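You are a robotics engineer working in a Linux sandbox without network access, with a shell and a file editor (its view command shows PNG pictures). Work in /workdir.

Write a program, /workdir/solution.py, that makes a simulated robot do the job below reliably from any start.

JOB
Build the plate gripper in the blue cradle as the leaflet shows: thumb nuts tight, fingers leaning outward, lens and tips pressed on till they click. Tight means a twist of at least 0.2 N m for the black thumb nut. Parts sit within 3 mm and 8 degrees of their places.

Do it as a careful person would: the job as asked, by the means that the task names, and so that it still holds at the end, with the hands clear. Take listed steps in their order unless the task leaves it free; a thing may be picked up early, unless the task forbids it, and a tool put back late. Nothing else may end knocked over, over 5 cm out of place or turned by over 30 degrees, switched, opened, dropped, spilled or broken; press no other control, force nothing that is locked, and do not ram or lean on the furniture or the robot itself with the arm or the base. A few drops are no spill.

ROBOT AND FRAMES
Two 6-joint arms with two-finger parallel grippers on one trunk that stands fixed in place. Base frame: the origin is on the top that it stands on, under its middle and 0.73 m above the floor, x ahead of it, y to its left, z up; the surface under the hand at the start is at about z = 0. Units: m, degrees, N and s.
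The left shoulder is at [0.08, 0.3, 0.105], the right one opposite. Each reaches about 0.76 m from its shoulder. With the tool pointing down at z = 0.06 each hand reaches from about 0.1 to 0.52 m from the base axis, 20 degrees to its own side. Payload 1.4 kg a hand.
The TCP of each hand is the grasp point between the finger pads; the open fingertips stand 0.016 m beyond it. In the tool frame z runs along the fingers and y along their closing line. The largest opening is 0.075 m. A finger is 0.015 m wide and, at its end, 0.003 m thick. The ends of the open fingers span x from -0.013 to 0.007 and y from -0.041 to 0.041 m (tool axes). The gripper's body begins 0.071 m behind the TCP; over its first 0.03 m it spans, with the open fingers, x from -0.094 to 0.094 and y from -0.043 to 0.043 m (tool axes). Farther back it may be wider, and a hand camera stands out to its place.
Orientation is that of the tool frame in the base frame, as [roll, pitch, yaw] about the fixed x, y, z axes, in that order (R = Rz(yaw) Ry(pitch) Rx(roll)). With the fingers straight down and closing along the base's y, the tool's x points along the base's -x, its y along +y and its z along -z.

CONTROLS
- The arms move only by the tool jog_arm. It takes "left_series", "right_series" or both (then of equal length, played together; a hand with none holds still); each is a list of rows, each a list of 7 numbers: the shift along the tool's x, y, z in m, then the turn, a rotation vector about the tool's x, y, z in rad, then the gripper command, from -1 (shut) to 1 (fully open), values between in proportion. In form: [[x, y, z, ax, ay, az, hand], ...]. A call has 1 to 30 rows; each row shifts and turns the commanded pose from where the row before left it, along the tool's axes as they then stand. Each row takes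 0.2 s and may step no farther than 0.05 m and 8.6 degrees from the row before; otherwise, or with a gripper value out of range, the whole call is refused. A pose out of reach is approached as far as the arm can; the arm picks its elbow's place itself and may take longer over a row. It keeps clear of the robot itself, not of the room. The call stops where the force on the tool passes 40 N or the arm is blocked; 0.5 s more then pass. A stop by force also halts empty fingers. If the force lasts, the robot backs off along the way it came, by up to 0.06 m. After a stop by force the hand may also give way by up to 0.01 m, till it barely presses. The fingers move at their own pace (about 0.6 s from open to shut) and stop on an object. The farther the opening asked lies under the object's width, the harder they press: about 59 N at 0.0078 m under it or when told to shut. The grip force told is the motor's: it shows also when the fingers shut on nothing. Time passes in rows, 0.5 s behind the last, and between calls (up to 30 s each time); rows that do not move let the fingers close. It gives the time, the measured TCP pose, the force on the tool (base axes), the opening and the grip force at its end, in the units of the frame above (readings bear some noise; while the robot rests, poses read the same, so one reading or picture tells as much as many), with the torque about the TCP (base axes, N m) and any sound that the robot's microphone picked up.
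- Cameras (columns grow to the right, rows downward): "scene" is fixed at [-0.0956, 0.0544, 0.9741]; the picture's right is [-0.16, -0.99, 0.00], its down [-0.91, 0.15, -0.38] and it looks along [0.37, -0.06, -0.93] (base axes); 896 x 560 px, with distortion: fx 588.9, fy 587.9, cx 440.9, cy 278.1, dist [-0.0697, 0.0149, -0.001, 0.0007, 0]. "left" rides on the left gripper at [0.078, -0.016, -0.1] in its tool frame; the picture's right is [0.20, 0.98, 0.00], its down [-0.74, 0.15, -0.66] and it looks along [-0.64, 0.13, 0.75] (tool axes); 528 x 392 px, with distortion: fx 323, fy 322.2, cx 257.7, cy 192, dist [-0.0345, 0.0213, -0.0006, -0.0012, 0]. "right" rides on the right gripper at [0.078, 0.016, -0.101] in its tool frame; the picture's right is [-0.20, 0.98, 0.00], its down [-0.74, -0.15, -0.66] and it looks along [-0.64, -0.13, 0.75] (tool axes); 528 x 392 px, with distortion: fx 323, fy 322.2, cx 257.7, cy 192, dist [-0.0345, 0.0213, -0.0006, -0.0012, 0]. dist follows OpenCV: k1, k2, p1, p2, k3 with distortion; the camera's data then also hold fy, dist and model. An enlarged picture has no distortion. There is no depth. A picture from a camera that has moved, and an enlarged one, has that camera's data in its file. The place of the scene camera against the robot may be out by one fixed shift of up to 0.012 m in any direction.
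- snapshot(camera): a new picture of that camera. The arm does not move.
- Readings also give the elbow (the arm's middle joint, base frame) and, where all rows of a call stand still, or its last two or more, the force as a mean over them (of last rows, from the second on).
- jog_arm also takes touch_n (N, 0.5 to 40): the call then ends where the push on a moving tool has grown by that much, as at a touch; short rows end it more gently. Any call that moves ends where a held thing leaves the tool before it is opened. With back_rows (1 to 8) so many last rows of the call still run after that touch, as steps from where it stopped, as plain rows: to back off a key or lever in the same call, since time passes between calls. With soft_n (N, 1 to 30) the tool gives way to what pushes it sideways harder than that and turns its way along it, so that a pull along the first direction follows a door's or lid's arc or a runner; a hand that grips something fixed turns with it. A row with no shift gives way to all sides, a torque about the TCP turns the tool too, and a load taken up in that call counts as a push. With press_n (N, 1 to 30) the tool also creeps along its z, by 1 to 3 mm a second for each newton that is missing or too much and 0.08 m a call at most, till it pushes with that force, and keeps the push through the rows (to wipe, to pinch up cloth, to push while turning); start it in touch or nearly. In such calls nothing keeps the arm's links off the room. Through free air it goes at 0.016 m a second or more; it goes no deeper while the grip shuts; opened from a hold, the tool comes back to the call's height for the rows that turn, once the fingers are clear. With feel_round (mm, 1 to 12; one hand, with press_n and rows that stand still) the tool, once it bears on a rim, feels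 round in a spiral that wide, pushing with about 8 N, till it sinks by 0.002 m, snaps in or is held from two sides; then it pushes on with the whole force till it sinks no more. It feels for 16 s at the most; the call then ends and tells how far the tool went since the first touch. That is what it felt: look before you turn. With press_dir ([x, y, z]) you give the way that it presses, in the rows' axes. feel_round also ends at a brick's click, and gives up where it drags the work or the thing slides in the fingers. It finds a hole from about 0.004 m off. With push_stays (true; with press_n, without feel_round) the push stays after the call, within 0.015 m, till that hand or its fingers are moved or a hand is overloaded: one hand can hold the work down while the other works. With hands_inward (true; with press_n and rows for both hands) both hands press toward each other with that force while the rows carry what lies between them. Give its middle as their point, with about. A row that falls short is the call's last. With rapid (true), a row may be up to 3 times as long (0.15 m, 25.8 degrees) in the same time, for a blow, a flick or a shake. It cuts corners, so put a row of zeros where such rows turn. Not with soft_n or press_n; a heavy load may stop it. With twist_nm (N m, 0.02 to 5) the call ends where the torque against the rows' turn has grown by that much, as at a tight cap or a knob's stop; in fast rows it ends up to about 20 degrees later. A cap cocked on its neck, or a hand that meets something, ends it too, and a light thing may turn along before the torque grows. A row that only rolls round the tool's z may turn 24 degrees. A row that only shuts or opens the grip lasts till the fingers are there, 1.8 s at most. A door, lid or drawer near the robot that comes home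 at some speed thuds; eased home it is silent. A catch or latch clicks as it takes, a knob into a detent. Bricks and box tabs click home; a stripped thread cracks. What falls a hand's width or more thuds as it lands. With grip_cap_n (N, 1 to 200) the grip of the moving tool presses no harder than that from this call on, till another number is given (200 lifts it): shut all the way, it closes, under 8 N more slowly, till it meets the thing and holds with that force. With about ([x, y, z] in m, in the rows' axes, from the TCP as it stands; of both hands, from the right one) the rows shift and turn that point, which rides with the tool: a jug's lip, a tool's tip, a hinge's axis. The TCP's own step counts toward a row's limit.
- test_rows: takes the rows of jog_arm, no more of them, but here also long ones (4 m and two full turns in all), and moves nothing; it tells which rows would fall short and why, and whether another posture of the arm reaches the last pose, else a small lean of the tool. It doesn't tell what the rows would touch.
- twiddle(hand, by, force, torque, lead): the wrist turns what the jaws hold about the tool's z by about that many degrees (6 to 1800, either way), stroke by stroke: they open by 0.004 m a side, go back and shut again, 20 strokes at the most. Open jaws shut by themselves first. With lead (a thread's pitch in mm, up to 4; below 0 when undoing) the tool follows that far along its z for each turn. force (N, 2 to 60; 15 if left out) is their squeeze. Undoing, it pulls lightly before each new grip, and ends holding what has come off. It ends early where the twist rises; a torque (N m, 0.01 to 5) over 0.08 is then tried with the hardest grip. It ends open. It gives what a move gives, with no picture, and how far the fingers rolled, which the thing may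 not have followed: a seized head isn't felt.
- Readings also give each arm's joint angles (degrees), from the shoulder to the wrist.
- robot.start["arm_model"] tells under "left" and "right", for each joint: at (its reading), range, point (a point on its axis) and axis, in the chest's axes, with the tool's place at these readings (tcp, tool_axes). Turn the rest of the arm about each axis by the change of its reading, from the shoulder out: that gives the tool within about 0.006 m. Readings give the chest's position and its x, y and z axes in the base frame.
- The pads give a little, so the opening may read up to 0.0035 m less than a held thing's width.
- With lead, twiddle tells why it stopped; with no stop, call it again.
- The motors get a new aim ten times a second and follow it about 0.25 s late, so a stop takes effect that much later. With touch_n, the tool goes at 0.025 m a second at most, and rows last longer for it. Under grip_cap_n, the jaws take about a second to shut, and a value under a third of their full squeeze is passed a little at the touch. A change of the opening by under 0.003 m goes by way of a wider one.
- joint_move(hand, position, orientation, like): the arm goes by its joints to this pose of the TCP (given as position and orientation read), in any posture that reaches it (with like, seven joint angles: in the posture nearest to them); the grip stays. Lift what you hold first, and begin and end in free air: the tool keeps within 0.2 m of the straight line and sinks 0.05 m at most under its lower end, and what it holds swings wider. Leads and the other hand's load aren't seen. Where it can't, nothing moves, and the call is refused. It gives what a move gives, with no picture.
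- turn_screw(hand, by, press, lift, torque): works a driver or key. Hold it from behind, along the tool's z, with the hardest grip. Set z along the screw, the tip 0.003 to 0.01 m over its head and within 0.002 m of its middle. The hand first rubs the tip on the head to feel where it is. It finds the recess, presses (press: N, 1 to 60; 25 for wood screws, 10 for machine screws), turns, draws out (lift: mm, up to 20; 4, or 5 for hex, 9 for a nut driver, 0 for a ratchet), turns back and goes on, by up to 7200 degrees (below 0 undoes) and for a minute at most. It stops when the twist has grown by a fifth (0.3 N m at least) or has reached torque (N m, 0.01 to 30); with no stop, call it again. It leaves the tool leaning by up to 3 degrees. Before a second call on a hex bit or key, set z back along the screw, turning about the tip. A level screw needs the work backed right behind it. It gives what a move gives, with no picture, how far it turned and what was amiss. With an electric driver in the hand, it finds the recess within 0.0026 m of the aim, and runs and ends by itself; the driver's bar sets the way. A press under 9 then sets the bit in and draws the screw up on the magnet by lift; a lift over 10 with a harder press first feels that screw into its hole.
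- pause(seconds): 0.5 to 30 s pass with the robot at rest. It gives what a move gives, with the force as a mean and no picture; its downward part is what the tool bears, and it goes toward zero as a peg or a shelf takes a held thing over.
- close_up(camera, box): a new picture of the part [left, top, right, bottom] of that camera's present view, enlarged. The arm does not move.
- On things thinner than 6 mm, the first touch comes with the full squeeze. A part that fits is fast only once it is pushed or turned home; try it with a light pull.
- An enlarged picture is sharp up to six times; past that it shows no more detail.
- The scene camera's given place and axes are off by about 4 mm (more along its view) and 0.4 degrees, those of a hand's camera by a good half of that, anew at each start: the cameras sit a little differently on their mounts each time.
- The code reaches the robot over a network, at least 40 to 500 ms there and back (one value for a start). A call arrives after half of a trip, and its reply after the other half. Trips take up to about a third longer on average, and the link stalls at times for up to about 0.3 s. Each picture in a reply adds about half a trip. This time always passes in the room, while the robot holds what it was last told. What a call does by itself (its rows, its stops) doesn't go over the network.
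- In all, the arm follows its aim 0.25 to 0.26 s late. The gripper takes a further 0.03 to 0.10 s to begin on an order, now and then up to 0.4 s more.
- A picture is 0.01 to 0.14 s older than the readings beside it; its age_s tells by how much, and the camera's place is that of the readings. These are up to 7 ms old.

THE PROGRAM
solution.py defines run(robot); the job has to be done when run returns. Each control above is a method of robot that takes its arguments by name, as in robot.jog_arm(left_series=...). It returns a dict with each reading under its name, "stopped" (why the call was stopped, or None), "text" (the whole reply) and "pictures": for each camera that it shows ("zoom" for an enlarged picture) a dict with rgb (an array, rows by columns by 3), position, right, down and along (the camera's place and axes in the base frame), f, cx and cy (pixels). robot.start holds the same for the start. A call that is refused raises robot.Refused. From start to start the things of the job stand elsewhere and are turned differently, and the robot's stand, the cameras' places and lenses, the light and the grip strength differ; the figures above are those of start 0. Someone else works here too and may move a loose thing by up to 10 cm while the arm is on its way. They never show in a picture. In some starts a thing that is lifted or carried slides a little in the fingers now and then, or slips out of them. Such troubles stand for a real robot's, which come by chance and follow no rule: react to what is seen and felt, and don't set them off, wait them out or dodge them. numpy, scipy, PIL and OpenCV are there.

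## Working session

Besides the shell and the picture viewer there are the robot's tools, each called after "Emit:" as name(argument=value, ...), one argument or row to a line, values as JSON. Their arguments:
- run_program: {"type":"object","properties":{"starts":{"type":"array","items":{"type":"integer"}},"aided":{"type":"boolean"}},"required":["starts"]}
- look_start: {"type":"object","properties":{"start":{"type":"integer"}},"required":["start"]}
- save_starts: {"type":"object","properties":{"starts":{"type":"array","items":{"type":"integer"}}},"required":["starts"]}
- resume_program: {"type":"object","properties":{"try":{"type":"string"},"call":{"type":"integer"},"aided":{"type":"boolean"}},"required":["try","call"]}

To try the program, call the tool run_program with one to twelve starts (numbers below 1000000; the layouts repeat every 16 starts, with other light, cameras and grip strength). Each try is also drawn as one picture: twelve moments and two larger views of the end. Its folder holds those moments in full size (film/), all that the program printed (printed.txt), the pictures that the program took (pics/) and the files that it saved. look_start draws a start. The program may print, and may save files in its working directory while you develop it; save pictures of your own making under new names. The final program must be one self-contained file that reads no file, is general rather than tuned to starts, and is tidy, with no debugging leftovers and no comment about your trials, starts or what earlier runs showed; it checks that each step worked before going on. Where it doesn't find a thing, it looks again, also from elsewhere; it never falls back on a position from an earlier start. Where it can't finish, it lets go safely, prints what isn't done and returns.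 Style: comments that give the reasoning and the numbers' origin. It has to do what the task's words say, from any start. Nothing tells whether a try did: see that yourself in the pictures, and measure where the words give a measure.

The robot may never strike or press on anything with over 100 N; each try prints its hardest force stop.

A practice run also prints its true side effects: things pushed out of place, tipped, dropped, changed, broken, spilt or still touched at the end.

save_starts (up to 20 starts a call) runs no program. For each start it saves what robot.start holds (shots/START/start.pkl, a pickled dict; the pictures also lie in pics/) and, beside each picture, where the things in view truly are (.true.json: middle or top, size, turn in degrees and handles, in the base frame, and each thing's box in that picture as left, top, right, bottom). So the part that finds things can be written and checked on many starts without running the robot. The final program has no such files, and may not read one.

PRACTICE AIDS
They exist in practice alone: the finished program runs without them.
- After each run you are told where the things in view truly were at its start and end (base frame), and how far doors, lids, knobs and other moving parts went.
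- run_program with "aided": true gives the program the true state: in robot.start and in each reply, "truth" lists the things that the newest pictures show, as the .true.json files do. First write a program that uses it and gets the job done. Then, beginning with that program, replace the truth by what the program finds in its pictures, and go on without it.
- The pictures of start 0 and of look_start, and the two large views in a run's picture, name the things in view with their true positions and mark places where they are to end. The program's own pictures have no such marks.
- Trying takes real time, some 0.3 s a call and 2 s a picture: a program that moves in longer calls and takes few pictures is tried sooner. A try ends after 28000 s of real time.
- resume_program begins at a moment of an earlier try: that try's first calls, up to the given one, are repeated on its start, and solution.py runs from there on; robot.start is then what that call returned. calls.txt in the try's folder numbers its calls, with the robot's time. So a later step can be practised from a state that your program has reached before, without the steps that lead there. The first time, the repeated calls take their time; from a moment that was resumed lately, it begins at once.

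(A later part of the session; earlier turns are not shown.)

```bash
cd /workdir; ls; wc -l src/*.py; cat src/l_build.py
```

```text
dev
final.py
pics
runs
shots
solution.py
src
start0
   161 src/a_kin.py
   111 src/b_shape.py
   195 src/c_vision.py
    53 src/d_parts.py
   310 src/e_arm.py
    80 src/f_table.py
   145 src/g_kinds.py
   260 src/h_room.py
   227 src/i_survey.py
   210 src/j_plan.py
   347 src/k_hand.py
   390 src/l_build.py
  2489 total
from k_hand import *  # build: skip


# ----------------------------------------------------------------------------
# Fitting parts together
# ----------------------------------------------------------------------------

ASSEMBLY = loose(2, 1, .3, .4)  # how well a calibrated arm knows where the cradle is
PITCH = 1 * MM  # of the studs' thread
TWIST = .45  # N m: twice what is asked, as the reading may be off by 0.15
GOES = 12  # for each part; a part that was moved, or has to change hands, takes several

# A slider has 0.6 mm of play in its channel and no chamfer, so it goes in tipped about its
# long axis and set to one side: one edge is 1.5 mm low and well inside, the other rests on the rim.
TIPPED, EDGE_DROP, ASIDE = 4 * DEG, 1.5 * MM, 1.5 * MM


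def tipped(target, height, side, aside=ASIDE):
    """The pose that far over the seat; side says which edge is up, and is 0 for a level part."""
    return target @ pose(spin(0, side * TIPPED), [0, side * aside, height])


class Builder(Handler):
    def __init__(self, robot):
        super().__init__(robot)
        self.refused = robot.Refused
        self.handy = []  # the parts that will stay within reach

    # -- seeing the assembly -------------------------------------------------

    def sight_assembly(self, views, guess, prior, hiders):
        """The cradle's pose in the views, from its edges and those of all that is mounted on it."""
        members = [(CRADLE, np.eye(4))] + [(p.kind.shape, inv(self.cradle) @ p.T) for p in self.mounted()]
        return fit(views, members, guess, prior, (5, 2.5, 1.4, .9), hiders)

    def sight_seat(self, views, seat, cradle, hiders):
        """The seat's pose. The part below has some play, so its own edges have the last word."""
        shift = cradle @ inv(self.cradle)
        if seat.below is None:
            return cradle @ seat.offset
        others = [(shape, shift @ T) for shape, T in self.solids([seat.below])]
        T, score, _ = fit(views, seat.below.kind.shape, shift @ seat.below.T, loose(.4, .15, .5, .7), (3, 2, 1.3, .9),
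                          others + hiders)
        log("  below", six(gap(shift @ seat.below.T, T)), score)  # build: skip
        return T @ seat.offset

    def inspect(self, arm, part):
        """Whether a part sits on its seat: it must fit there, and no better a little higher up."""
        kind = part.kind
        part.T = kind.twin(self.pose_of(part.seat), part.T)
        views = [arm.look(around(kind.shape, part.T, .008)), arm.look()]
        cradle, score, information = self.sight_assembly(views, self.cradle, ASSEMBLY, [])
        log("  inspect assembly", six(gap(self.cradle, cradle)), score)  # build: skip
        shift = cradle @ inv(self.cradle)
        expected, others = shift @ part.T, [(shape, shift @ T) for shape, T in self.solids([part])]
        T, seated, _ = fit(views[:1], kind.shape, expected, loose(.7, .2, .3, 2), (5, 3, 2, 1.3, .9), others)
        U, raised, _ = max((fit(views[:1], kind.shape, shifted(expected, z * EZ), loose(.5, 2, 2, 3), hiders=others)
                            for z in np.linspace(.003, kind.entry, 4)), key=lambda f: f[1])
        log("  inspect", six(gap(expected, T)), seated, six(gap(expected, U)), raised)  # build: skip
        show(views[0], others + [(kind.shape, T)], "inspect")  # build: skip
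        sits = seated > STILL_THERE and (raised < seated + .05 or U[2, 3] - expected[2, 3] < .002)
        part.T, part.score = (level(inv(shift) @ T, part.T[2, 3]), seated) if sits else (inv(shift) @ U, raised)
        if score > FOUND:
            self.learn(views[1], cradle, information)
        return sits

    def check(self, arm, part):
        """Inspect a part, from a second place if need be. One that does not sit is loose again, or lost."""
        if self.inspect(arm, part):
            return
        arm = self.face(move(part.T, part.kind.height * EZ), [move(arm.tool, arm.mount[:3, 3])]) or arm
        if self.inspect(arm, part):
            return
        if part.score < STILL_THERE:
            self.lose(part)
        elif part.kind.name == "nut":
            part.slack = True
        else:
            part.seat = None
        raise Trouble("the %s does not sit in its place" % part.kind.title)

    # -- inserting -----------------------------------------------------------

    def align(self, plan, seat, aim, side):
        """Bring the load to 4 mm over the mouth of its fit, by sight. Returns its pose when seated.

        aim is added to where the seat is seen.
        """
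        load, arm, kind = self.load, plan.arm, self.load.kind
        cradle, prior = self.cradle, ASSEMBLY
        hover = tipped(plan.target, kind.clear + HOVER, side)
        if kind.shape.radius > .06:  # it would hide what it goes on, so that is first seen from one side
            near = hover[:3, 1] * np.sign(hover[:3, 1] @ (arm.base - hover[:3, 3]))
            self.go(arm, shifted(hover, .055 * near + .015 * EZ) @ inv(load.H))
            view = arm.look()
            cradle, score, _ = self.sight_assembly([view], cradle, prior, [(kind.shape, load.T)])
            log("  aside", six(gap(self.cradle, cradle)), score)  # build: skip
            show(view, [(s, cradle @ inv(self.cradle) @ T) for s, T in self.solids()] + [(kind.shape, load.T)], "aside")  # build: skip
            prior = loose(.7, .4, .15, .15)
        self.go(arm, cradle @ inv(self.cradle) @ hover @ inv(load.H))
        for attempt in range(7):
            frame = np.r_[around(kind.shape, load.T, .006), around(kind.shape, plan.target, .006)]
            views = [arm.look(frame)] + ([arm.look()] if attempt == 0 and kind.shape.radius < .06 else [])
            self.watch_load(views[0])
            held = [(kind.shape, views[0].tool @ load.H)]
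            cradle, score, _ = self.sight_assembly(views, cradle, prior, held)
            log("  assembly", six(gap(self.cradle, cradle)), score)  # build: skip
            if score < .25:
                raise Trouble("the place for the %s is not to be made out" % kind.title)
            prior = loose(.5, .2, .08, .12)
            target = shifted(self.sight_seat(views, seat, cradle, held), aim)
            target = kind.twin(level(target, target[2, 3]), plan.target)
            show(views[0], held + [(s, cradle @ inv(self.cradle) @ T) for s, T in self.solids([load.part])], "align")  # build: skip
            # The last 4 mm are gone by the shoulder alone, which leaves the other joints where they are.
            q = arm.line(tipped(target, kind.entry + abs(side) * EDGE_DROP, side) @ inv(load.H))[-1]
            goal, foot = forward(arm.base, q + self.dip(q, -4 * MM)), load.H[:3, 3]
            tolerance = np.array([.5, 2, min(1.5, 1.2 * kind.swing / DEG), .45 * kind.swing / DEG])
            log("  off", six(gap(goal @ load.H, load.T)))  # build: skip
            if attempt == 6 or attempt and arm.within(goal, foot, (1.1 + .2 * attempt) * tolerance):
                return target
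            if kind.clear > kind.entry and not attempt:
                arm.settle(shifted(goal, (kind.clear - kind.entry + .002) * EZ), foot, 2.5 * tolerance, 6)
            arm.settle(goal, foot, tolerance, 8)

    def dip(self, q, depth):
        """The turn of the shoulder that lowers the load by so much."""
        arm = self.load.arm
        return np.eye(6)[1] * depth / -jacobian(arm.base, q, (forward(arm.base, q) @ self.load.H)[:3, 3])[2, 1]

    def press(self, goal, force, cone=0.0, rows=4, way=-EZ):
        """Push the load to a pose with a force that leans by cone and circles, and ease off.

        A lean under the parts' friction cannot slide the load off a flat rim, but it works it down a chamfer.
        """
        load, arm = self.load, self.load.arm
        t = np.arange(1, rows + 1)
        sway = cone * np.minimum(t / 5, 1) * np.minimum((rows - t) / 3, 1)
        forces = force * np.minimum(t / 3, 1)[:, None] * (way + np.c_[np.cos(t * .7), np.sin(t * .7), 0 * t] * sway[:, None])
        path = [blend(load.T, goal, min(1.5 * i / rows, 1)) @ flat(0, 0, 2.5 * s * load.kind.swing * np.sin(i * 1.1))
                for i, s in zip(t, sway)]
        Q = inverse(arm.base, np.array(path) @ inv(load.H))
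        if np.isnan(Q).any():
            raise NoWay("the %s hand cannot reach that far" % arm.hand)
        arm.follow(list(Q), forces, load.H[:3, 3], ease=False)
        log("  pressed", six(gap(goal, load.T)), arm.force, arm.clicked)  # build: skip
        arm.follow([arm.q] * 2, np.outer([force / 2, 1], way), load.H[:3, 3], ease=False)

    def insert(self, target, side):
        """Lower the load into its fit, as far as a light push takes it. Returns its height over the seat."""
        load, arm, kind = self.load, self.load.arm, self.load.kind
        drop = abs(side) * EDGE_DROP

        def height():
            return load.T[2, 3] - target[2, 3]

        for _ in range(3):
            arm.shove(self.dip(arm.q, height() - kind.entry + 2 * MM + drop / 2))
            log("  dipped", six(gap(target, load.T)), arm.force, arm.clicked)  # build: skip
            if height() < kind.entry + .5 * MM:
                break
        if side and height() > kind.entry - 3.5 * MM:  # with the low edge against its wall, the high one falls in
            self.press(tipped(target, kind.entry - 4 * MM, side, -.6 * MM), 3.5, 0, 7, unit(-EZ - side * target[:3, 1]))
            log("  sided", six(gap(target, load.T)), arm.force, arm.clicked)  # build: skip
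            if height() > kind.entry - MM and side * (inv(target) @ load.T)[1, 3] < -3 * MM:  # it met no wall
                return height()
        if height() > kind.entry - 2.5 * MM:
            self.press(shifted(target, (kind.entry - 2 * MM - drop) * EZ), 5, .45, 24)
            log("  coned", six(gap(target, load.T)), arm.force, arm.clicked)  # build: skip
        for force in (2, 5):
            if kind.rest + .8 * MM < height() < kind.entry - 1.5 * MM and not arm.clicked:
                self.press(shifted(target, (kind.rest - MM) * EZ), force, .3, 16)
                log("  pushed", six(gap(target, load.T)), arm.force, arm.clicked)  # build: skip
        return height()

    def fit_in(self, plan, seat):
        """Bring the load down its fit, to its seat or to its thread or catch. Returns the seat's pose as seen."""
        load, arm, kind = self.load, plan.arm, self.load.kind
        aim, side = np.zeros(3), 0
        if kind.name == "slider":  # tip it the way that leaves the joints more room
            Q = arm.solve(np.array([tipped(plan.target, kind.entry, s) for s in BOTH]) @ inv(load.H))
            side = BOTH[np.nan_to_num(np.abs(Q[:, 3:5]).max(1), nan=9).argmin()]
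        for _ in range(4):
            target = self.align(plan, seat, aim, side)
            hook.save(self, "aligned")  # build: skip
            if kind.name in hook.STOP: raise SystemExit  # build: skip
            arm.clicked = False
            height = self.insert(target, side)
            if height < min(kind.rest + 2.5 * MM, (kind.rest + kind.entry) / 2) or kind.rest and arm.clicked:
                return target
            log("RIM", kind.name, height / MM)  # build: skip
            # It rests on the rim. A camera errs along its line of sight, and the height shows by how much.
            sight = move(arm.tool, arm.mount[:3, 3]) - target[:3, 3]
            if height > kind.entry - 1.5 * MM and not side:
                aim = aim + sight / sight[2] * np.clip(height - kind.entry, -2 * MM, 2 * MM)
            arm.follow(arm.line(shifted(target, (kind.clear + .004) * EZ) @ inv(load.H), 3 * MM))
            side = -side
        raise Trouble("the %s does not go into its place" % kind.title)

    def snap(self, target, seat):
        """Press harder and harder till the load clicks home.

        A finger sits loosely and tips over under a push beside its foot, so the push aims at the foot.
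        """
        load, arm = self.load, self.load.arm
        way = unit((seat.below.T - self.pose_of(seat))[:3, 3] * [.7, .7, 1])
        for force in (11, 17, 23, 29):
            if not arm.clicked:
                self.press(level(target, load.T[2, 3]), force, .1, 10, way)
                log("  snap", force, six(gap(target, load.T)), arm.clicked)  # build: skip
        self.press(target, 2)
        if not arm.clicked and load.T[2, 3] - target[2, 3] > MM:
            raise Trouble("the %s does not click" % load.kind.title)

    # -- screwing ------------------------------------------------------------

    def arc(self, arm, nut, step):
        """The postures that turn the tool about the nut's axis, in steps, as far as it can go."""
        turns = flat(0, 0, step * np.arange(30))
        Q = arm.solve(nut.resting @ turns @ inv(nut.resting) @ arm.tool, 5 * DEG)
        room = self.clearance(arm, Q, NUT_OPENING, skip=[nut])
        free = room[1:] > np.clip(room[0] - .5 * MM, 0, 1.5 * MM)
        return list(Q[1:][:np.argmin(np.r_[free, False])])

    def stroke(self, arm, nut):
        """Turn the gripped nut clockwise, seen from above, as far as the arm goes or till it is tight.

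        Once it bears on the cover its twist grows by 0.0125 N m a degree, and the jaws slip at 0.9 N m.
        """
        def twist():
            return arm.reply[arm.hand + "_ft_torque"][2]

        start, path = yaw_of(arm.tool), self.arc(arm, nut, -6.8 * DEG)
        try:
            if path:
                arm.follow(path, np.tile(-2 * EZ, (len(path), 1)), move(inv(arm.tool), nut.T[:3, 3]), False, twist_nm=.2)
        except Trouble as trouble:
            if "torque" not in str(trouble):
                raise
        if not arm.synced or twist() > .2:
            lead = arm.command - arm.holding(arm.q)
            for q in self.arc(arm, nut, -4 * DEG)[:12]:
                if nut.slack:
                    arm.send([arm.holding(q) + lead] * 2)
                    log("   twist", twist(), arm.q[5] / DEG)  # build: skip
                    nut.slack = twist() < TWIST
        turns = (wrap(start - yaw_of(arm.tool) - 2) + 2) / (2 * np.pi)  # a stroke may pass half a turn
        nut.T = shifted(nut.T, -min(turns * PITCH, nut.T[2, 3] - self.pose_of(nut.seat)[2, 3]) * EZ)
        log("  stroke", turns * 360, nut.T[2, 3] / MM, twist(), arm.width / MM)  # build: skip
        arm.release(NUT_OPENING)
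        if not arm.synced:
            arm.sync()

    def tighten(self, nut):
        """Run a nut down its stud stroke by stroke, looking for it anew before each grip."""
        arm, grasp = self.turning(nut)
        log("turning", arm.hand, grasp.family)  # build: skip
        self.trying = arm, nut.resting @ grasp.G
        self.use(arm)
        arm.aim = NUT_OPENING
        self.go(arm, shifted(nut.resting @ grasp.G, .03 * EZ))
        for _ in range(24):  # six turns bring it down
            if not self.locate(arm, nut):
                break
            goal = nut.kind.twin(nut.T, arm.tool @ inv(grasp.G)) @ grasp.G
            arm.settle(goal, np.zeros(3), (1.5, 1.3, 2, 10), 5)
            self.grip(arm, nut.kind, grasp)
            self.stroke(arm, nut)
            back = self.arc(arm, nut, 6.8 * DEG)
            if not nut.slack or not back:
                break
            arm.follow(back)
        self.lift(arm, .03)
        self.check(arm, nut)
        if nut.slack:
            raise Trouble("the thumb nut is not tight yet")

    # -- the job -------------------------------------------------------------

    def fetch(self):
        """Bring a part nearer that would later be out of reach, if there is one and a way to it. True if it tried."""
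        for part in [p for p in self.parts if not p.seat and p.kind is not self.undone()[0] and p not in self.handy]:
            seat = self.stranded(part)
            if seat is None:
                self.handy.append(part)
                continue
            try:
                plan, direct = self.plan(part, seat)
            except NoWay:
                continue
            if not direct:
                log("plan", part.kind.name, plan.arm.hand, plan.grasp.family, "fetch", plan.cost, 0, 0)  # build: skip
                if self.approach(plan):
                    self.shift(plan)
                return True
        return False

    def mount(self, kind, seat):
        """One go at filling a seat. It may end with the part only found, or only brought within reach."""
        self.hunt(3 if any(p.kind is kind and not p.seat for p in self.parts) else 8)
        T, choice = self.pose_of(seat), [p for p in self.parts if p.kind is kind and not p.seat]
        if not choice:
            raise Trouble("the %s is not to be found" % kind.title)
        part = min(choice, key=lambda p: np.linalg.norm(p.T[:3, 3] - T[:3, 3]))
        plan, direct = self.plan(part, T)
        log("plan", kind.name, plan.arm.hand, plan.grasp.family, direct, plan.cost, plan.opening / MM, plan.release / MM)  # build: skip
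        arm = plan.arm
        if not self.approach(plan):
            return
        if not direct:
            return self.shift(plan)
        self.take(plan)
        target = self.fit_in(plan, seat)
        if kind.name == "nut":  # a first stroke starts it on its thread
            part.T, part.seat, part.slack, self.load = shifted(target, kind.rest * EZ), seat, True, None
            self.stroke(arm, part)
            part.slack = True
            return self.lift(arm, .03)
        if kind.rest:
            self.snap(target, seat)
        part.seat = seat
        self.let_go(plan.release)
        self.check(arm, part)
        hook.save(self, kind.name)  # build: skip

    def seats(self, kind):
        """The kind's empty seats."""
        belows = [None] if kind.below == "cradle" else [p for p in self.mounted() if p.kind.name == kind.below]
        return [Seat(below, offset) for below in belows for offset in kind.seats
                if not any(p.kind is kind and p.seat.below is below and np.allclose(p.seat.offset, offset) for p in self.mounted())]

    def undone(self):
        """The kinds of which a part is not yet in place, in the leaflet's order."""
        done = [p.kind for p in self.mounted() if not p.slack]
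        return [kind for kind in KINDS.values() if done.count(kind) < NEEDED[kind.name]]

    def build(self):
        goes, troubled = dict.fromkeys(KINDS, 0), False
        troubled = getattr(self, "troubled", False)  # build: skip
        with contextlib.suppress(NoWay):
            self.take_stock()
        while self.undone():
            kind, slack = self.undone()[0], [p for p in self.mounted() if p.slack]
            goes[kind.name] += 1
            if goes[kind.name] > GOES * NEEDED[kind.name]:
                raise Trouble("too many goes at the %s" % kind.title)
            try:
                if troubled:
                    self.recover()
                    troubled = False
                    hook.save(self, "recovered")  # build: skip
                elif slack:
                    self.tighten(slack[0])
                    hook.save(self, "tight")  # build: skip
                elif goes[kind.name] > GOES / 2 or not self.fetch():
                    self.mount(kind, self.seats(kind)[0])
            except (Trouble, self.refused) as trouble:
                print("Setback:", trouble)
                log("TROUBLE", trouble)  # build: skip
                if self.trying and not (self.load and self.load.arm.width < EMPTY):  # a slip is not the grasp's fault
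                    self.failures += [self.trying] * (3 if isinstance(trouble, NoWay) else 1)
                troubled = True
                self.troubled = True; hook.save(self, "trouble"); self.troubled = False  # build: skip
                if "trouble" in hook.STOP: raise SystemExit  # build: skip
            self.trying = None

    def withdraw(self):
        """Leave the hands empty and clear of the work, whatever state the job is in."""
        for _ in range(3 if self.undone() and self.leaflet is not None else 0):
            with contextlib.suppress(Trouble, self.refused):
                self.recover()
                break
        if self.load:
            with contextlib.suppress(Trouble, self.refused):
                self.lower(level(self.load.T))
        for arm in self.arms:
            with contextlib.suppress(Trouble, self.refused):
                self.park(arm)


def run(robot):
    job = Builder(robot)
    try:
        job.survey()
        job.build()
    except (Trouble, robot.Refused) as trouble:
        print("Giving up:", trouble)
    finally:
        job.withdraw()
    undone = ", ".join(kind.title for kind in job.undone())
    print("Not done: " + undone if undone else "The gripper is built.")
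```

```bash
cd /workdir; cat src/k_hand.py
```

```text
from j_plan import *  # build: skip


# ----------------------------------------------------------------------------
# Finding a part again, taking it up and putting it down
# ----------------------------------------------------------------------------

STILL_THERE = .33  # the score that confirms a part where it is expected
EMPTY = .003  # jaws that are closer than this hold nothing
PADS = (TIP_Z - 5.5 * MM) * EZ  # their middle, in the tool frame
STAR = np.r_[np.eye(3), -np.eye(3)]


def around(shape, T, margin):
    """Points that frame a shape in a picture."""
    return (move(T, shape.corners[::3])[:, None] + margin * STAR).reshape(-1, 3)


def finer(path):
    """The path with a posture put in between each two."""
    return [q for a, b in zip(path, path[1:]) for q in ((a + b) / 2, b)]


class Load:
    """A part in a hand. H is its pose in the tool frame; score is how well it fitted there."""

    def __init__(self, arm, part, H, score):
        self.arm, self.part, self.kind, self.H, self.score = arm, part, part.kind, H, score

    @property
    def T(self):
        return self.arm.tool @ self.H


class Handler(Planner):
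    def __init__(self, robot):
        super().__init__(robot)
        self.load = None
        self.trying = None  # the arm and the pose of its tool, for the step in hand
        self.visited = []  # where parts have been looked for

    def use(self, arm):
        for other in self.arms:
            if other is not arm:
                self.park(other)

    def go(self, arm, T):
        """Travel to a pose of the tool, or as near to its lean as the arm gets."""
        goal = self.reach(arm, T)[0]
        if np.isnan(goal).any():
            raise NoWay("the %s hand cannot reach that far" % arm.hand)
        load = self.load
        self.travel(arm, goal, load and (load.kind, load.H), [load.part] if load else [])

    def lift(self, arm, height):
        path = self.rise(arm, arm.q, height)
        if path is None:
            raise Trouble("the %s hand cannot rise" % arm.hand)
        arm.follow(finer(path))

    # -- looking for parts ---------------------------------------------------

    def lacking(self):
        return [kind for kind in KINDS.values() if self.missing(kind.name) > 0]

    def lose(self, part):
        """Note that a part is not where it was thought to be. What the old views show no longer holds."""
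        self.parts.remove(part)
        self.leads[part.kind] = part.T[:3, 3] * [1, 1, 0]
        self.bare *= np.linalg.norm(GRID - self.leads[part.kind], axis=2) > .2
        self.views, self.visited = [], []

    def refresh(self, view):
        """Forget the loose parts that are not where they were, and look for all that are missing."""
        for part in [p for p in self.parts if not p.seat]:
            shape, others, distance = part.kind.shape, self.solids([part]), np.linalg.norm(part.T[:3, 3] - view.eye)
            if distance > .4 or self.hidden(move(part.T, shape.centre), view.eye[None], [part], .02)[0]:
                continue
            if Edges(view, shape, part.T, others).seen > .7:
                T, score, _ = search(view, shape, [part.T], .015, ON_TABLE, others)
                if score < STILL_THERE or coloured(view, part.kind, T, others) < .3:
                    log("gone", part.kind.name, part.T[:3, 3], score, coloured(view, part.kind, T, others))  # build: skip
                    show(view, [(shape, T)], "gone")  # build: skip
                    self.lose(part)
                elif score > FOUND and distance < .28:
                    part.T, part.score = T, score
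        self.find_parts([view])
        if self.lacking():
            self.views.append(view)
            self.bare += ground_map([view], "table")
        view.forget()

    def face(self, spot, used):
        """Bring a camera to the handiest view of a spot that is not from the places used. Returns its arm."""
        options = []
        for arm in self.arms:
            Q = self.viewpoints(arm, spot, (.2, .27, .35, .45), 0)
            eyes = (forward(arm.base, Q) @ arm.mount)[:, :3, 3]
            sight = eyes - spot
            cost = np.abs(Q - arm.q).sum(1) / 8 + np.abs(Q[:, 4]) + 8 * np.linalg.norm(sight, axis=1) - unit(sight)[:, 2]
            cost += shakiness(Q) / 2
            for eye in used:
                cost += 2 * (np.linalg.norm(eyes - eye, axis=1) < .08)
            options += zip(cost + 3 * self.hidden(spot + .01 * EZ, eyes), itertools.repeat(arm), Q)
        for _, arm, q in sorted(options, key=lambda option: option[0])[:12:3]:
            with contextlib.suppress(NoWay):
                self.use(arm)
                arm.aim = 0.0
                self.travel(arm, q)
                return arm
        return None

    def next_spot(self):
        """Where to look: where a part was last, then at patches of its colour, then at what was seen least."""
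        unseen = (self.on_table(GRID) / (1 + 20 * self.bare)).astype(np.float32)
        for blocks, T in self.blocks():
            for block in blocks:
                unseen *= block_distance(GRID, block, T) > .015
        room = cv2.dilate(cv2.blur(unseen, (3, 3)), np.ones((7, 7))).ravel()  # is there room for a part near by?
        leads, patches = [self.leads[kind] for kind in self.lacking() if kind in self.leads], []
        for view, kind in itertools.product(self.views[::-1], self.lacking()):
            for size, u, whole in self.strangers(view, kind.colour):
                spot = view.ground(u, kind.height / 2)
                merit = room[np.abs(GRID - spot).sum(2).argmin()] + .5 * (kind.colour != "plain")  # shadows are plain too
                if kind.patch[0] < size / MM < kind.patch[1] and merit > .4:
                    patches.append((merit + .2 * whole - np.linalg.norm(spot - view.eye), spot))
        for spot in leads + [spot for _, spot in sorted(patches, key=lambda patch: -patch[0])]:
            if all(np.linalg.norm((spot - v)[:2]) > .04 for v in self.visited):
                return spot
        for v in self.visited:
            unseen *= .2 + .8 * (np.linalg.norm(GRID - v, axis=2) > .07)
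        centres = [(self.cradle[:3, 3], .45, .1)] + [(lead, .15, 1) for lead in leads]
        unseen *= sum(weight * np.exp(-(np.linalg.norm(GRID - c, axis=2) / reach) ** 2) for c, reach, weight in centres)
        return GRID[np.unravel_index(cv2.GaussianBlur(unseen, (0, 0), .025 / CELL).argmax(), unseen.shape)]

    def hunt(self, looks):
        """Look for the missing parts. Any place may hold the tallest of them, and the hands keep above that."""
        try:
            for _ in range(looks):
                if self.lacking():
                    self.floor = max(kind.height for kind in self.lacking())
                    self.look_at(self.next_spot())
        finally:
            self.floor = 0.0

    def take_stock(self):
        """Find the parts that the survey missed, and look again at those that it saw only faintly."""
        self.hunt(10)
        for part in list(self.parts):
            if part in self.parts and part.kind.colour == "plain" and part.score < FOUND + .06:
                self.look_at(move(part.T, part.kind.shape.centre))
        self.hunt(6)

    def look_at(self, spot):
        """Search a wide view and a close-up of a spot."""
        log("hunt", [k.name for k in self.lacking()], spot)  # build: skip
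        self.visited.append(spot)
        arm = self.face(spot, [view.eye for view in self.views])
        if arm:
            view = arm.look()
            self.refresh(view)
            show(view, self.solids(), "lookat")  # build: skip
            if self.lacking():
                view = arm.look(spot + .06 * STAR)
                self.find_parts([view])
                show(view, self.solids(), "lookclose")  # build: skip

    def locate(self, arm, part):
        """Measure a part in a close-up; False if it is not there."""
        kind, others = part.kind, self.solids([part])
        view = arm.look(around(kind.shape, part.T, .008))
        prior = loose(10, .15 if part.seat else .8, .3, 10)
        middle = move(part.T, kind.shape.centre) * [1, 1, 0]  # from afar, one way of lying looks like another
        starts = [shifted(side.pose, middle - move(side.pose, kind.shape.centre) * [1, 1, 0]) for side in kind.sides]
        T, score, _ = max((search(view, kind.shape, turned(kind, start), .01, prior, others)
                           for start in (starts if part.side else [part.resting])), key=lambda f: f[1])
        log("locate", kind.name, six(gap(part.T, kind.twin(T, part.T))), score)  # build: skip
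        show(view, [(kind.shape, T)], "locate")  # build: skip
        if score > STILL_THERE:
            part.T = T if part.side else kind.twin(level(T, (part.T if part.seat else T)[2, 3]), part.T)
        return score > STILL_THERE

    # -- taking and leaving --------------------------------------------------

    def approach(self, plan):
        """Hover over the part and measure it. False if it, or what stands round it, is not as the plan had it."""
        arm, part, kind = plan.arm, plan.part, plan.part.kind
        planned, tool = part.T, part.T @ plan.grasp.G
        self.trying = arm, tool
        self.use(arm)
        arm.aim = plan.opening
        over = rise_over(kind, planned, tool)
        heights = np.r_[np.linspace(max(over, LOOK_HEIGHT * tool[2, 2] ** 2), over, 4), max(over, LOOK_HEIGHT)]
        hovers = shifted(tool, np.outer(heights, EZ))
        free = self.clearance(arm, self.reach(arm, hovers), plan.opening) > .003
        hidden = self.hidden(planned[:3, 3] + kind.height / 4 * EZ, (hovers @ arm.mount)[:, :3, 3], [part])
        self.go(arm, hovers[np.argmax(2 * free - hidden) if free.any() else 3])
        self.refresh(arm.look())
        if part in self.parts and not self.locate(arm, part):
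            self.lose(part)
        if part not in self.parts or np.abs(move(part.T, kind.ends) - move(planned, kind.ends)).max() > .006:
            return False
        return self.ratings(arm, part, part.resting, [plan.grasp], [plan.space], over)[0][0] < np.inf

    def take(self, plan):
        """Grip the part under the hand, and measure it in the jaws."""
        arm, part, kind, G = plan.arm, plan.part, plan.part.kind, plan.grasp.G
        goal = part.T @ G
        over = shifted(goal, (rise_over(kind, part.T, goal) - .003) * EZ)
        arm.settle(over, np.zeros(3), (plan.space / MM / 2.5, 4, 1.5, 3), 8, .1)
        arm.follow(arm.line(shifted(goal, .001 * EZ), 5 * MM))
        tolerance = np.array([1.2, .9, .8, min(2, 2 * kind.swing / DEG)]) * (1 + shakiness(arm.q) / 2)
        arm.settle(goal, np.zeros(3), tolerance, 12, .1)
        log("at grasp", six(gap(goal, arm.tool)), arm.force)  # build: skip
        if arm.tool[2, 3] - goal[2, 3] > .003:
            raise Trouble("the jaws came down on something beside the %s" % kind.title)
        H = inv(arm.tool) @ part.T
        H = shifted(H, -move(H, G[:3, 3])[1] * EY)  # the jaws bring it to their middle
        self.grip(arm, kind, plan.grasp)
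        view = arm.look(around(kind.shape, arm.tool @ H, .004))
        prior, others = loose(1, .5, .7, 2), self.solids([part])
        T, score, _ = fit([view], kind.shape, view.tool @ H, prior, (8, 5, 3, 2, 1.3, .9), others)
        if score < FOUND:  # the jaws may have pushed it farther than that fit looks
            T, score, _ = max((T, score, _), search(view, kind.shape, [view.tool @ H], .003, prior, others), key=lambda f: f[1])
        log("in hand", six(gap(view.tool @ H, T)), score)  # build: skip
        show(view, [(kind.shape, T), (jaws(round(arm.width, 4)), view.tool)], "hand")  # build: skip
        if score < STILL_THERE:
            raise Trouble("the %s does not lie in the jaws as it should" % kind.title)
        self.load = Load(arm, part, inv(view.tool) @ T, score)
        arm.weight, arm.burden = kind.weight, move(self.load.H, kind.shape.centre)
        self.bare += 2 * (block_distance(GRID, kind.blocks[0], part.T) < .03)
        self.visited.append(part.T[:3, 3])  # the old views still show it there
        if part.resting[2, 3]:
            self.lift(arm, kind.clear + .004)
        self.trying = arm, plan.target @ G

    def rake(self, plan):
        """Draw the part under the hand nearer, bearing on it with 2 N: enough to stay on it as the joints stick and slip."""
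        arm, part, goal = plan.arm, plan.part, plan.part.T @ plan.grasp.G
        arm.follow(arm.line(shifted(goal, rise_over(part.kind, part.T, goal) * EZ), 5 * MM))
        arm.settle(shifted(goal, RAKE_HOVER * EZ), np.zeros(3), (2, 3, 3, 3), 4)
        path = arm.line(shifted(goal, -RAKE_HOVER * EZ), 3 * MM)
        arm.follow(path + path[-1:] * 3, np.outer(np.clip(np.arange(-len(path), 3) / 2 + .5, 0, 1), -2 * EZ), ease=False)
        log("at rake", six(gap(goal, arm.tool)), arm.force)  # build: skip
        start = arm.tool
        path = arm.line(shifted(start, (plan.target - part.T)[:3, 3] * [1, 1, 0]), 3 * MM)
        arm.follow(path, np.tile(-2 * EZ, (len(path), 1)), ease=False)
        part.T = shifted(part.T, (arm.tool - start)[:3, 3] * [1, 1, 0])
        log("raked", len(path), six(gap(goal, arm.tool)), arm.force)  # build: skip
        self.lift(arm, .03)
        if not self.locate(arm, part):
            self.lose(part)

    def shift(self, plan):
        """Bring the part under the hand to a handier spot."""
        if plan.grasp in plan.part.kind.rakes:
            return self.rake(plan)
        self.take(plan)
        self.set_down(plan.target, plan.release)

    def grip(self, arm, kind, grasp):
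        arm.shut()
        log("gripped", arm.width / MM, grasp.width / MM, arm.reply[arm.hand + "_finger_force"])  # build: skip
        if not -.005 < arm.width - grasp.width < .004:  # the pads give by up to 3.5 mm
            raise Trouble("the jaws closed to %.0f mm on the %s" % (arm.width / MM, kind.title))

    def watch_load(self, view, downs=(0, .002, .005), swings=(0, -5, 5, -12, 12)):
        """Measure the part in the hand again: it may have slid down (m), or swung about the closing line (degrees).

        A knurl or a dome can make a small round part seem 4 mm farther off, so these are not let drift sideways.
        """
        load, tool = self.load, view.tool
        shape, before, drift = load.kind.shape, tool @ load.H, 2 if load.kind.period else .05
        T, score, _ = fit([view], shape, before, loose(min(drift, .4), .4, .7, 1))
        if score < .85 * load.score or np.abs(move(T, shape.corners) - move(before, shape.corners)).max() > .8 * MM:
            for down, swing in itertools.product(downs, swings):
                start = nudge(before, move(tool, PADS), np.r_[-down * EZ, swing * DEG * tool[:3, 1]])
                other, better, _ = fit([view], shape, start, loose(drift, 3, 5, 3), (8, 5, 3, 2, 1.3, .9))
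                if better > score + .03:
                    T, score = other, better
        log("load", six(gap(before, T)), score, load.score)  # build: skip
        if len(downs) > 3: show(view, [(shape, T), (shape, before)], "load")  # build: skip
        if score < .55 * load.score or load.arm.width < EMPTY:
            show(view, [(shape, T)], "shifted")  # build: skip
            raise Trouble("the %s has shifted in the jaws" % load.kind.title)
        load.H = inv(tool) @ T

    def let_go(self, opening):
        """Open, and rise till the fingertips are over the part and the camera sees it."""
        arm, part = self.load.arm, self.load.part
        part.T, self.load = self.load.T, None
        arm.release(opening)
        self.lift(arm, max(rise_over(part.kind, part.T, arm.tool), .03))

    def set_down(self, target, opening):
        load, arm = self.load, self.load.arm
        self.go(arm, shifted(target, .02 * EZ) @ inv(load.H))
        self.watch_load(arm.look(around(load.kind.shape, load.T, .006)))
        arm.follow(arm.line(shifted(target, -.001 * EZ) @ inv(load.H), 3 * MM))
        self.let_go(opening)
        load.part.T = load.part.landed

    def put_back(self):
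        """Put the load on bare table. It may have shifted in the jaws; a small lean it puts right by itself."""
        load, arm = self.load, self.load.arm
        opening = min(arm.width + .01, FULL_OPENING)
        with contextlib.suppress(Trouble):
            self.watch_load(arm.look(around(load.kind.shape, load.T, .025)), np.arange(0, .025, .004), range(-36, 37, 9))
        spots = list(self.spots(load.part, np.arccos(-load.H[2, 2])))
        for lie in [np.eye(3)] + [side.pose[:3, :3] for side in load.kind.sides]:
            cost, target = self.berth(arm, load.part, load.H, opening, spots, lie)
            if cost < np.inf:
                log("put back", cost, target[:3, 2:].T)  # build: skip
                self.go(arm, shifted(target, .03 * EZ) @ inv(load.H))
                return self.lower(target)
        raise Trouble("there is no place to put the %s down" % load.kind.title)

    def lower(self, target):
        """Lower the load toward a pose on the table, step by step till it stays behind, and let it go."""
        load, arm = self.load, self.load.arm
        for height in np.arange(load.T[2, 3] - .006, -.02, -.004):
            arm.follow(arm.line(shifted(target, height * EZ) @ inv(load.H), 3 * MM))
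            log("  lowering", height / MM, load.T[2, 3] / MM, arm.force)  # build: skip
            if load.T[2, 3] > height + .004:
                break
        self.let_go(min(arm.width + .01, FULL_OPENING))
        load.part.T = load.part.landed

    def recover(self):
        """After a trouble: free the hands, note a part that has fallen, and put down one that is still held."""
        load = self.load
        if load and load.arm.width < EMPTY:
            log("recover: lost", load.kind.name, load.T[:3, 3])  # build: skip
            show(load.arm.look(), [(load.kind.shape, load.T)], "lost")  # build: skip
            load.part.T, load.arm.weight, self.load = load.T, 0.0, None
            self.lose(load.part)
        for arm in self.arms:
            if not arm.synced:
                arm.sync()
            holding = self.load and self.load.arm is arm
            if not holding and arm.aim < arm.width - EMPTY:
                arm.release(min(arm.width + .01, FULL_OPENING))
            if holding or self.clearance(arm, arm.q, arm.width)[0] < .015:
                with contextlib.suppress(Trouble):  # as far as it goes
                    self.lift(arm, .04)
        if self.load:
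            self.put_back()
```

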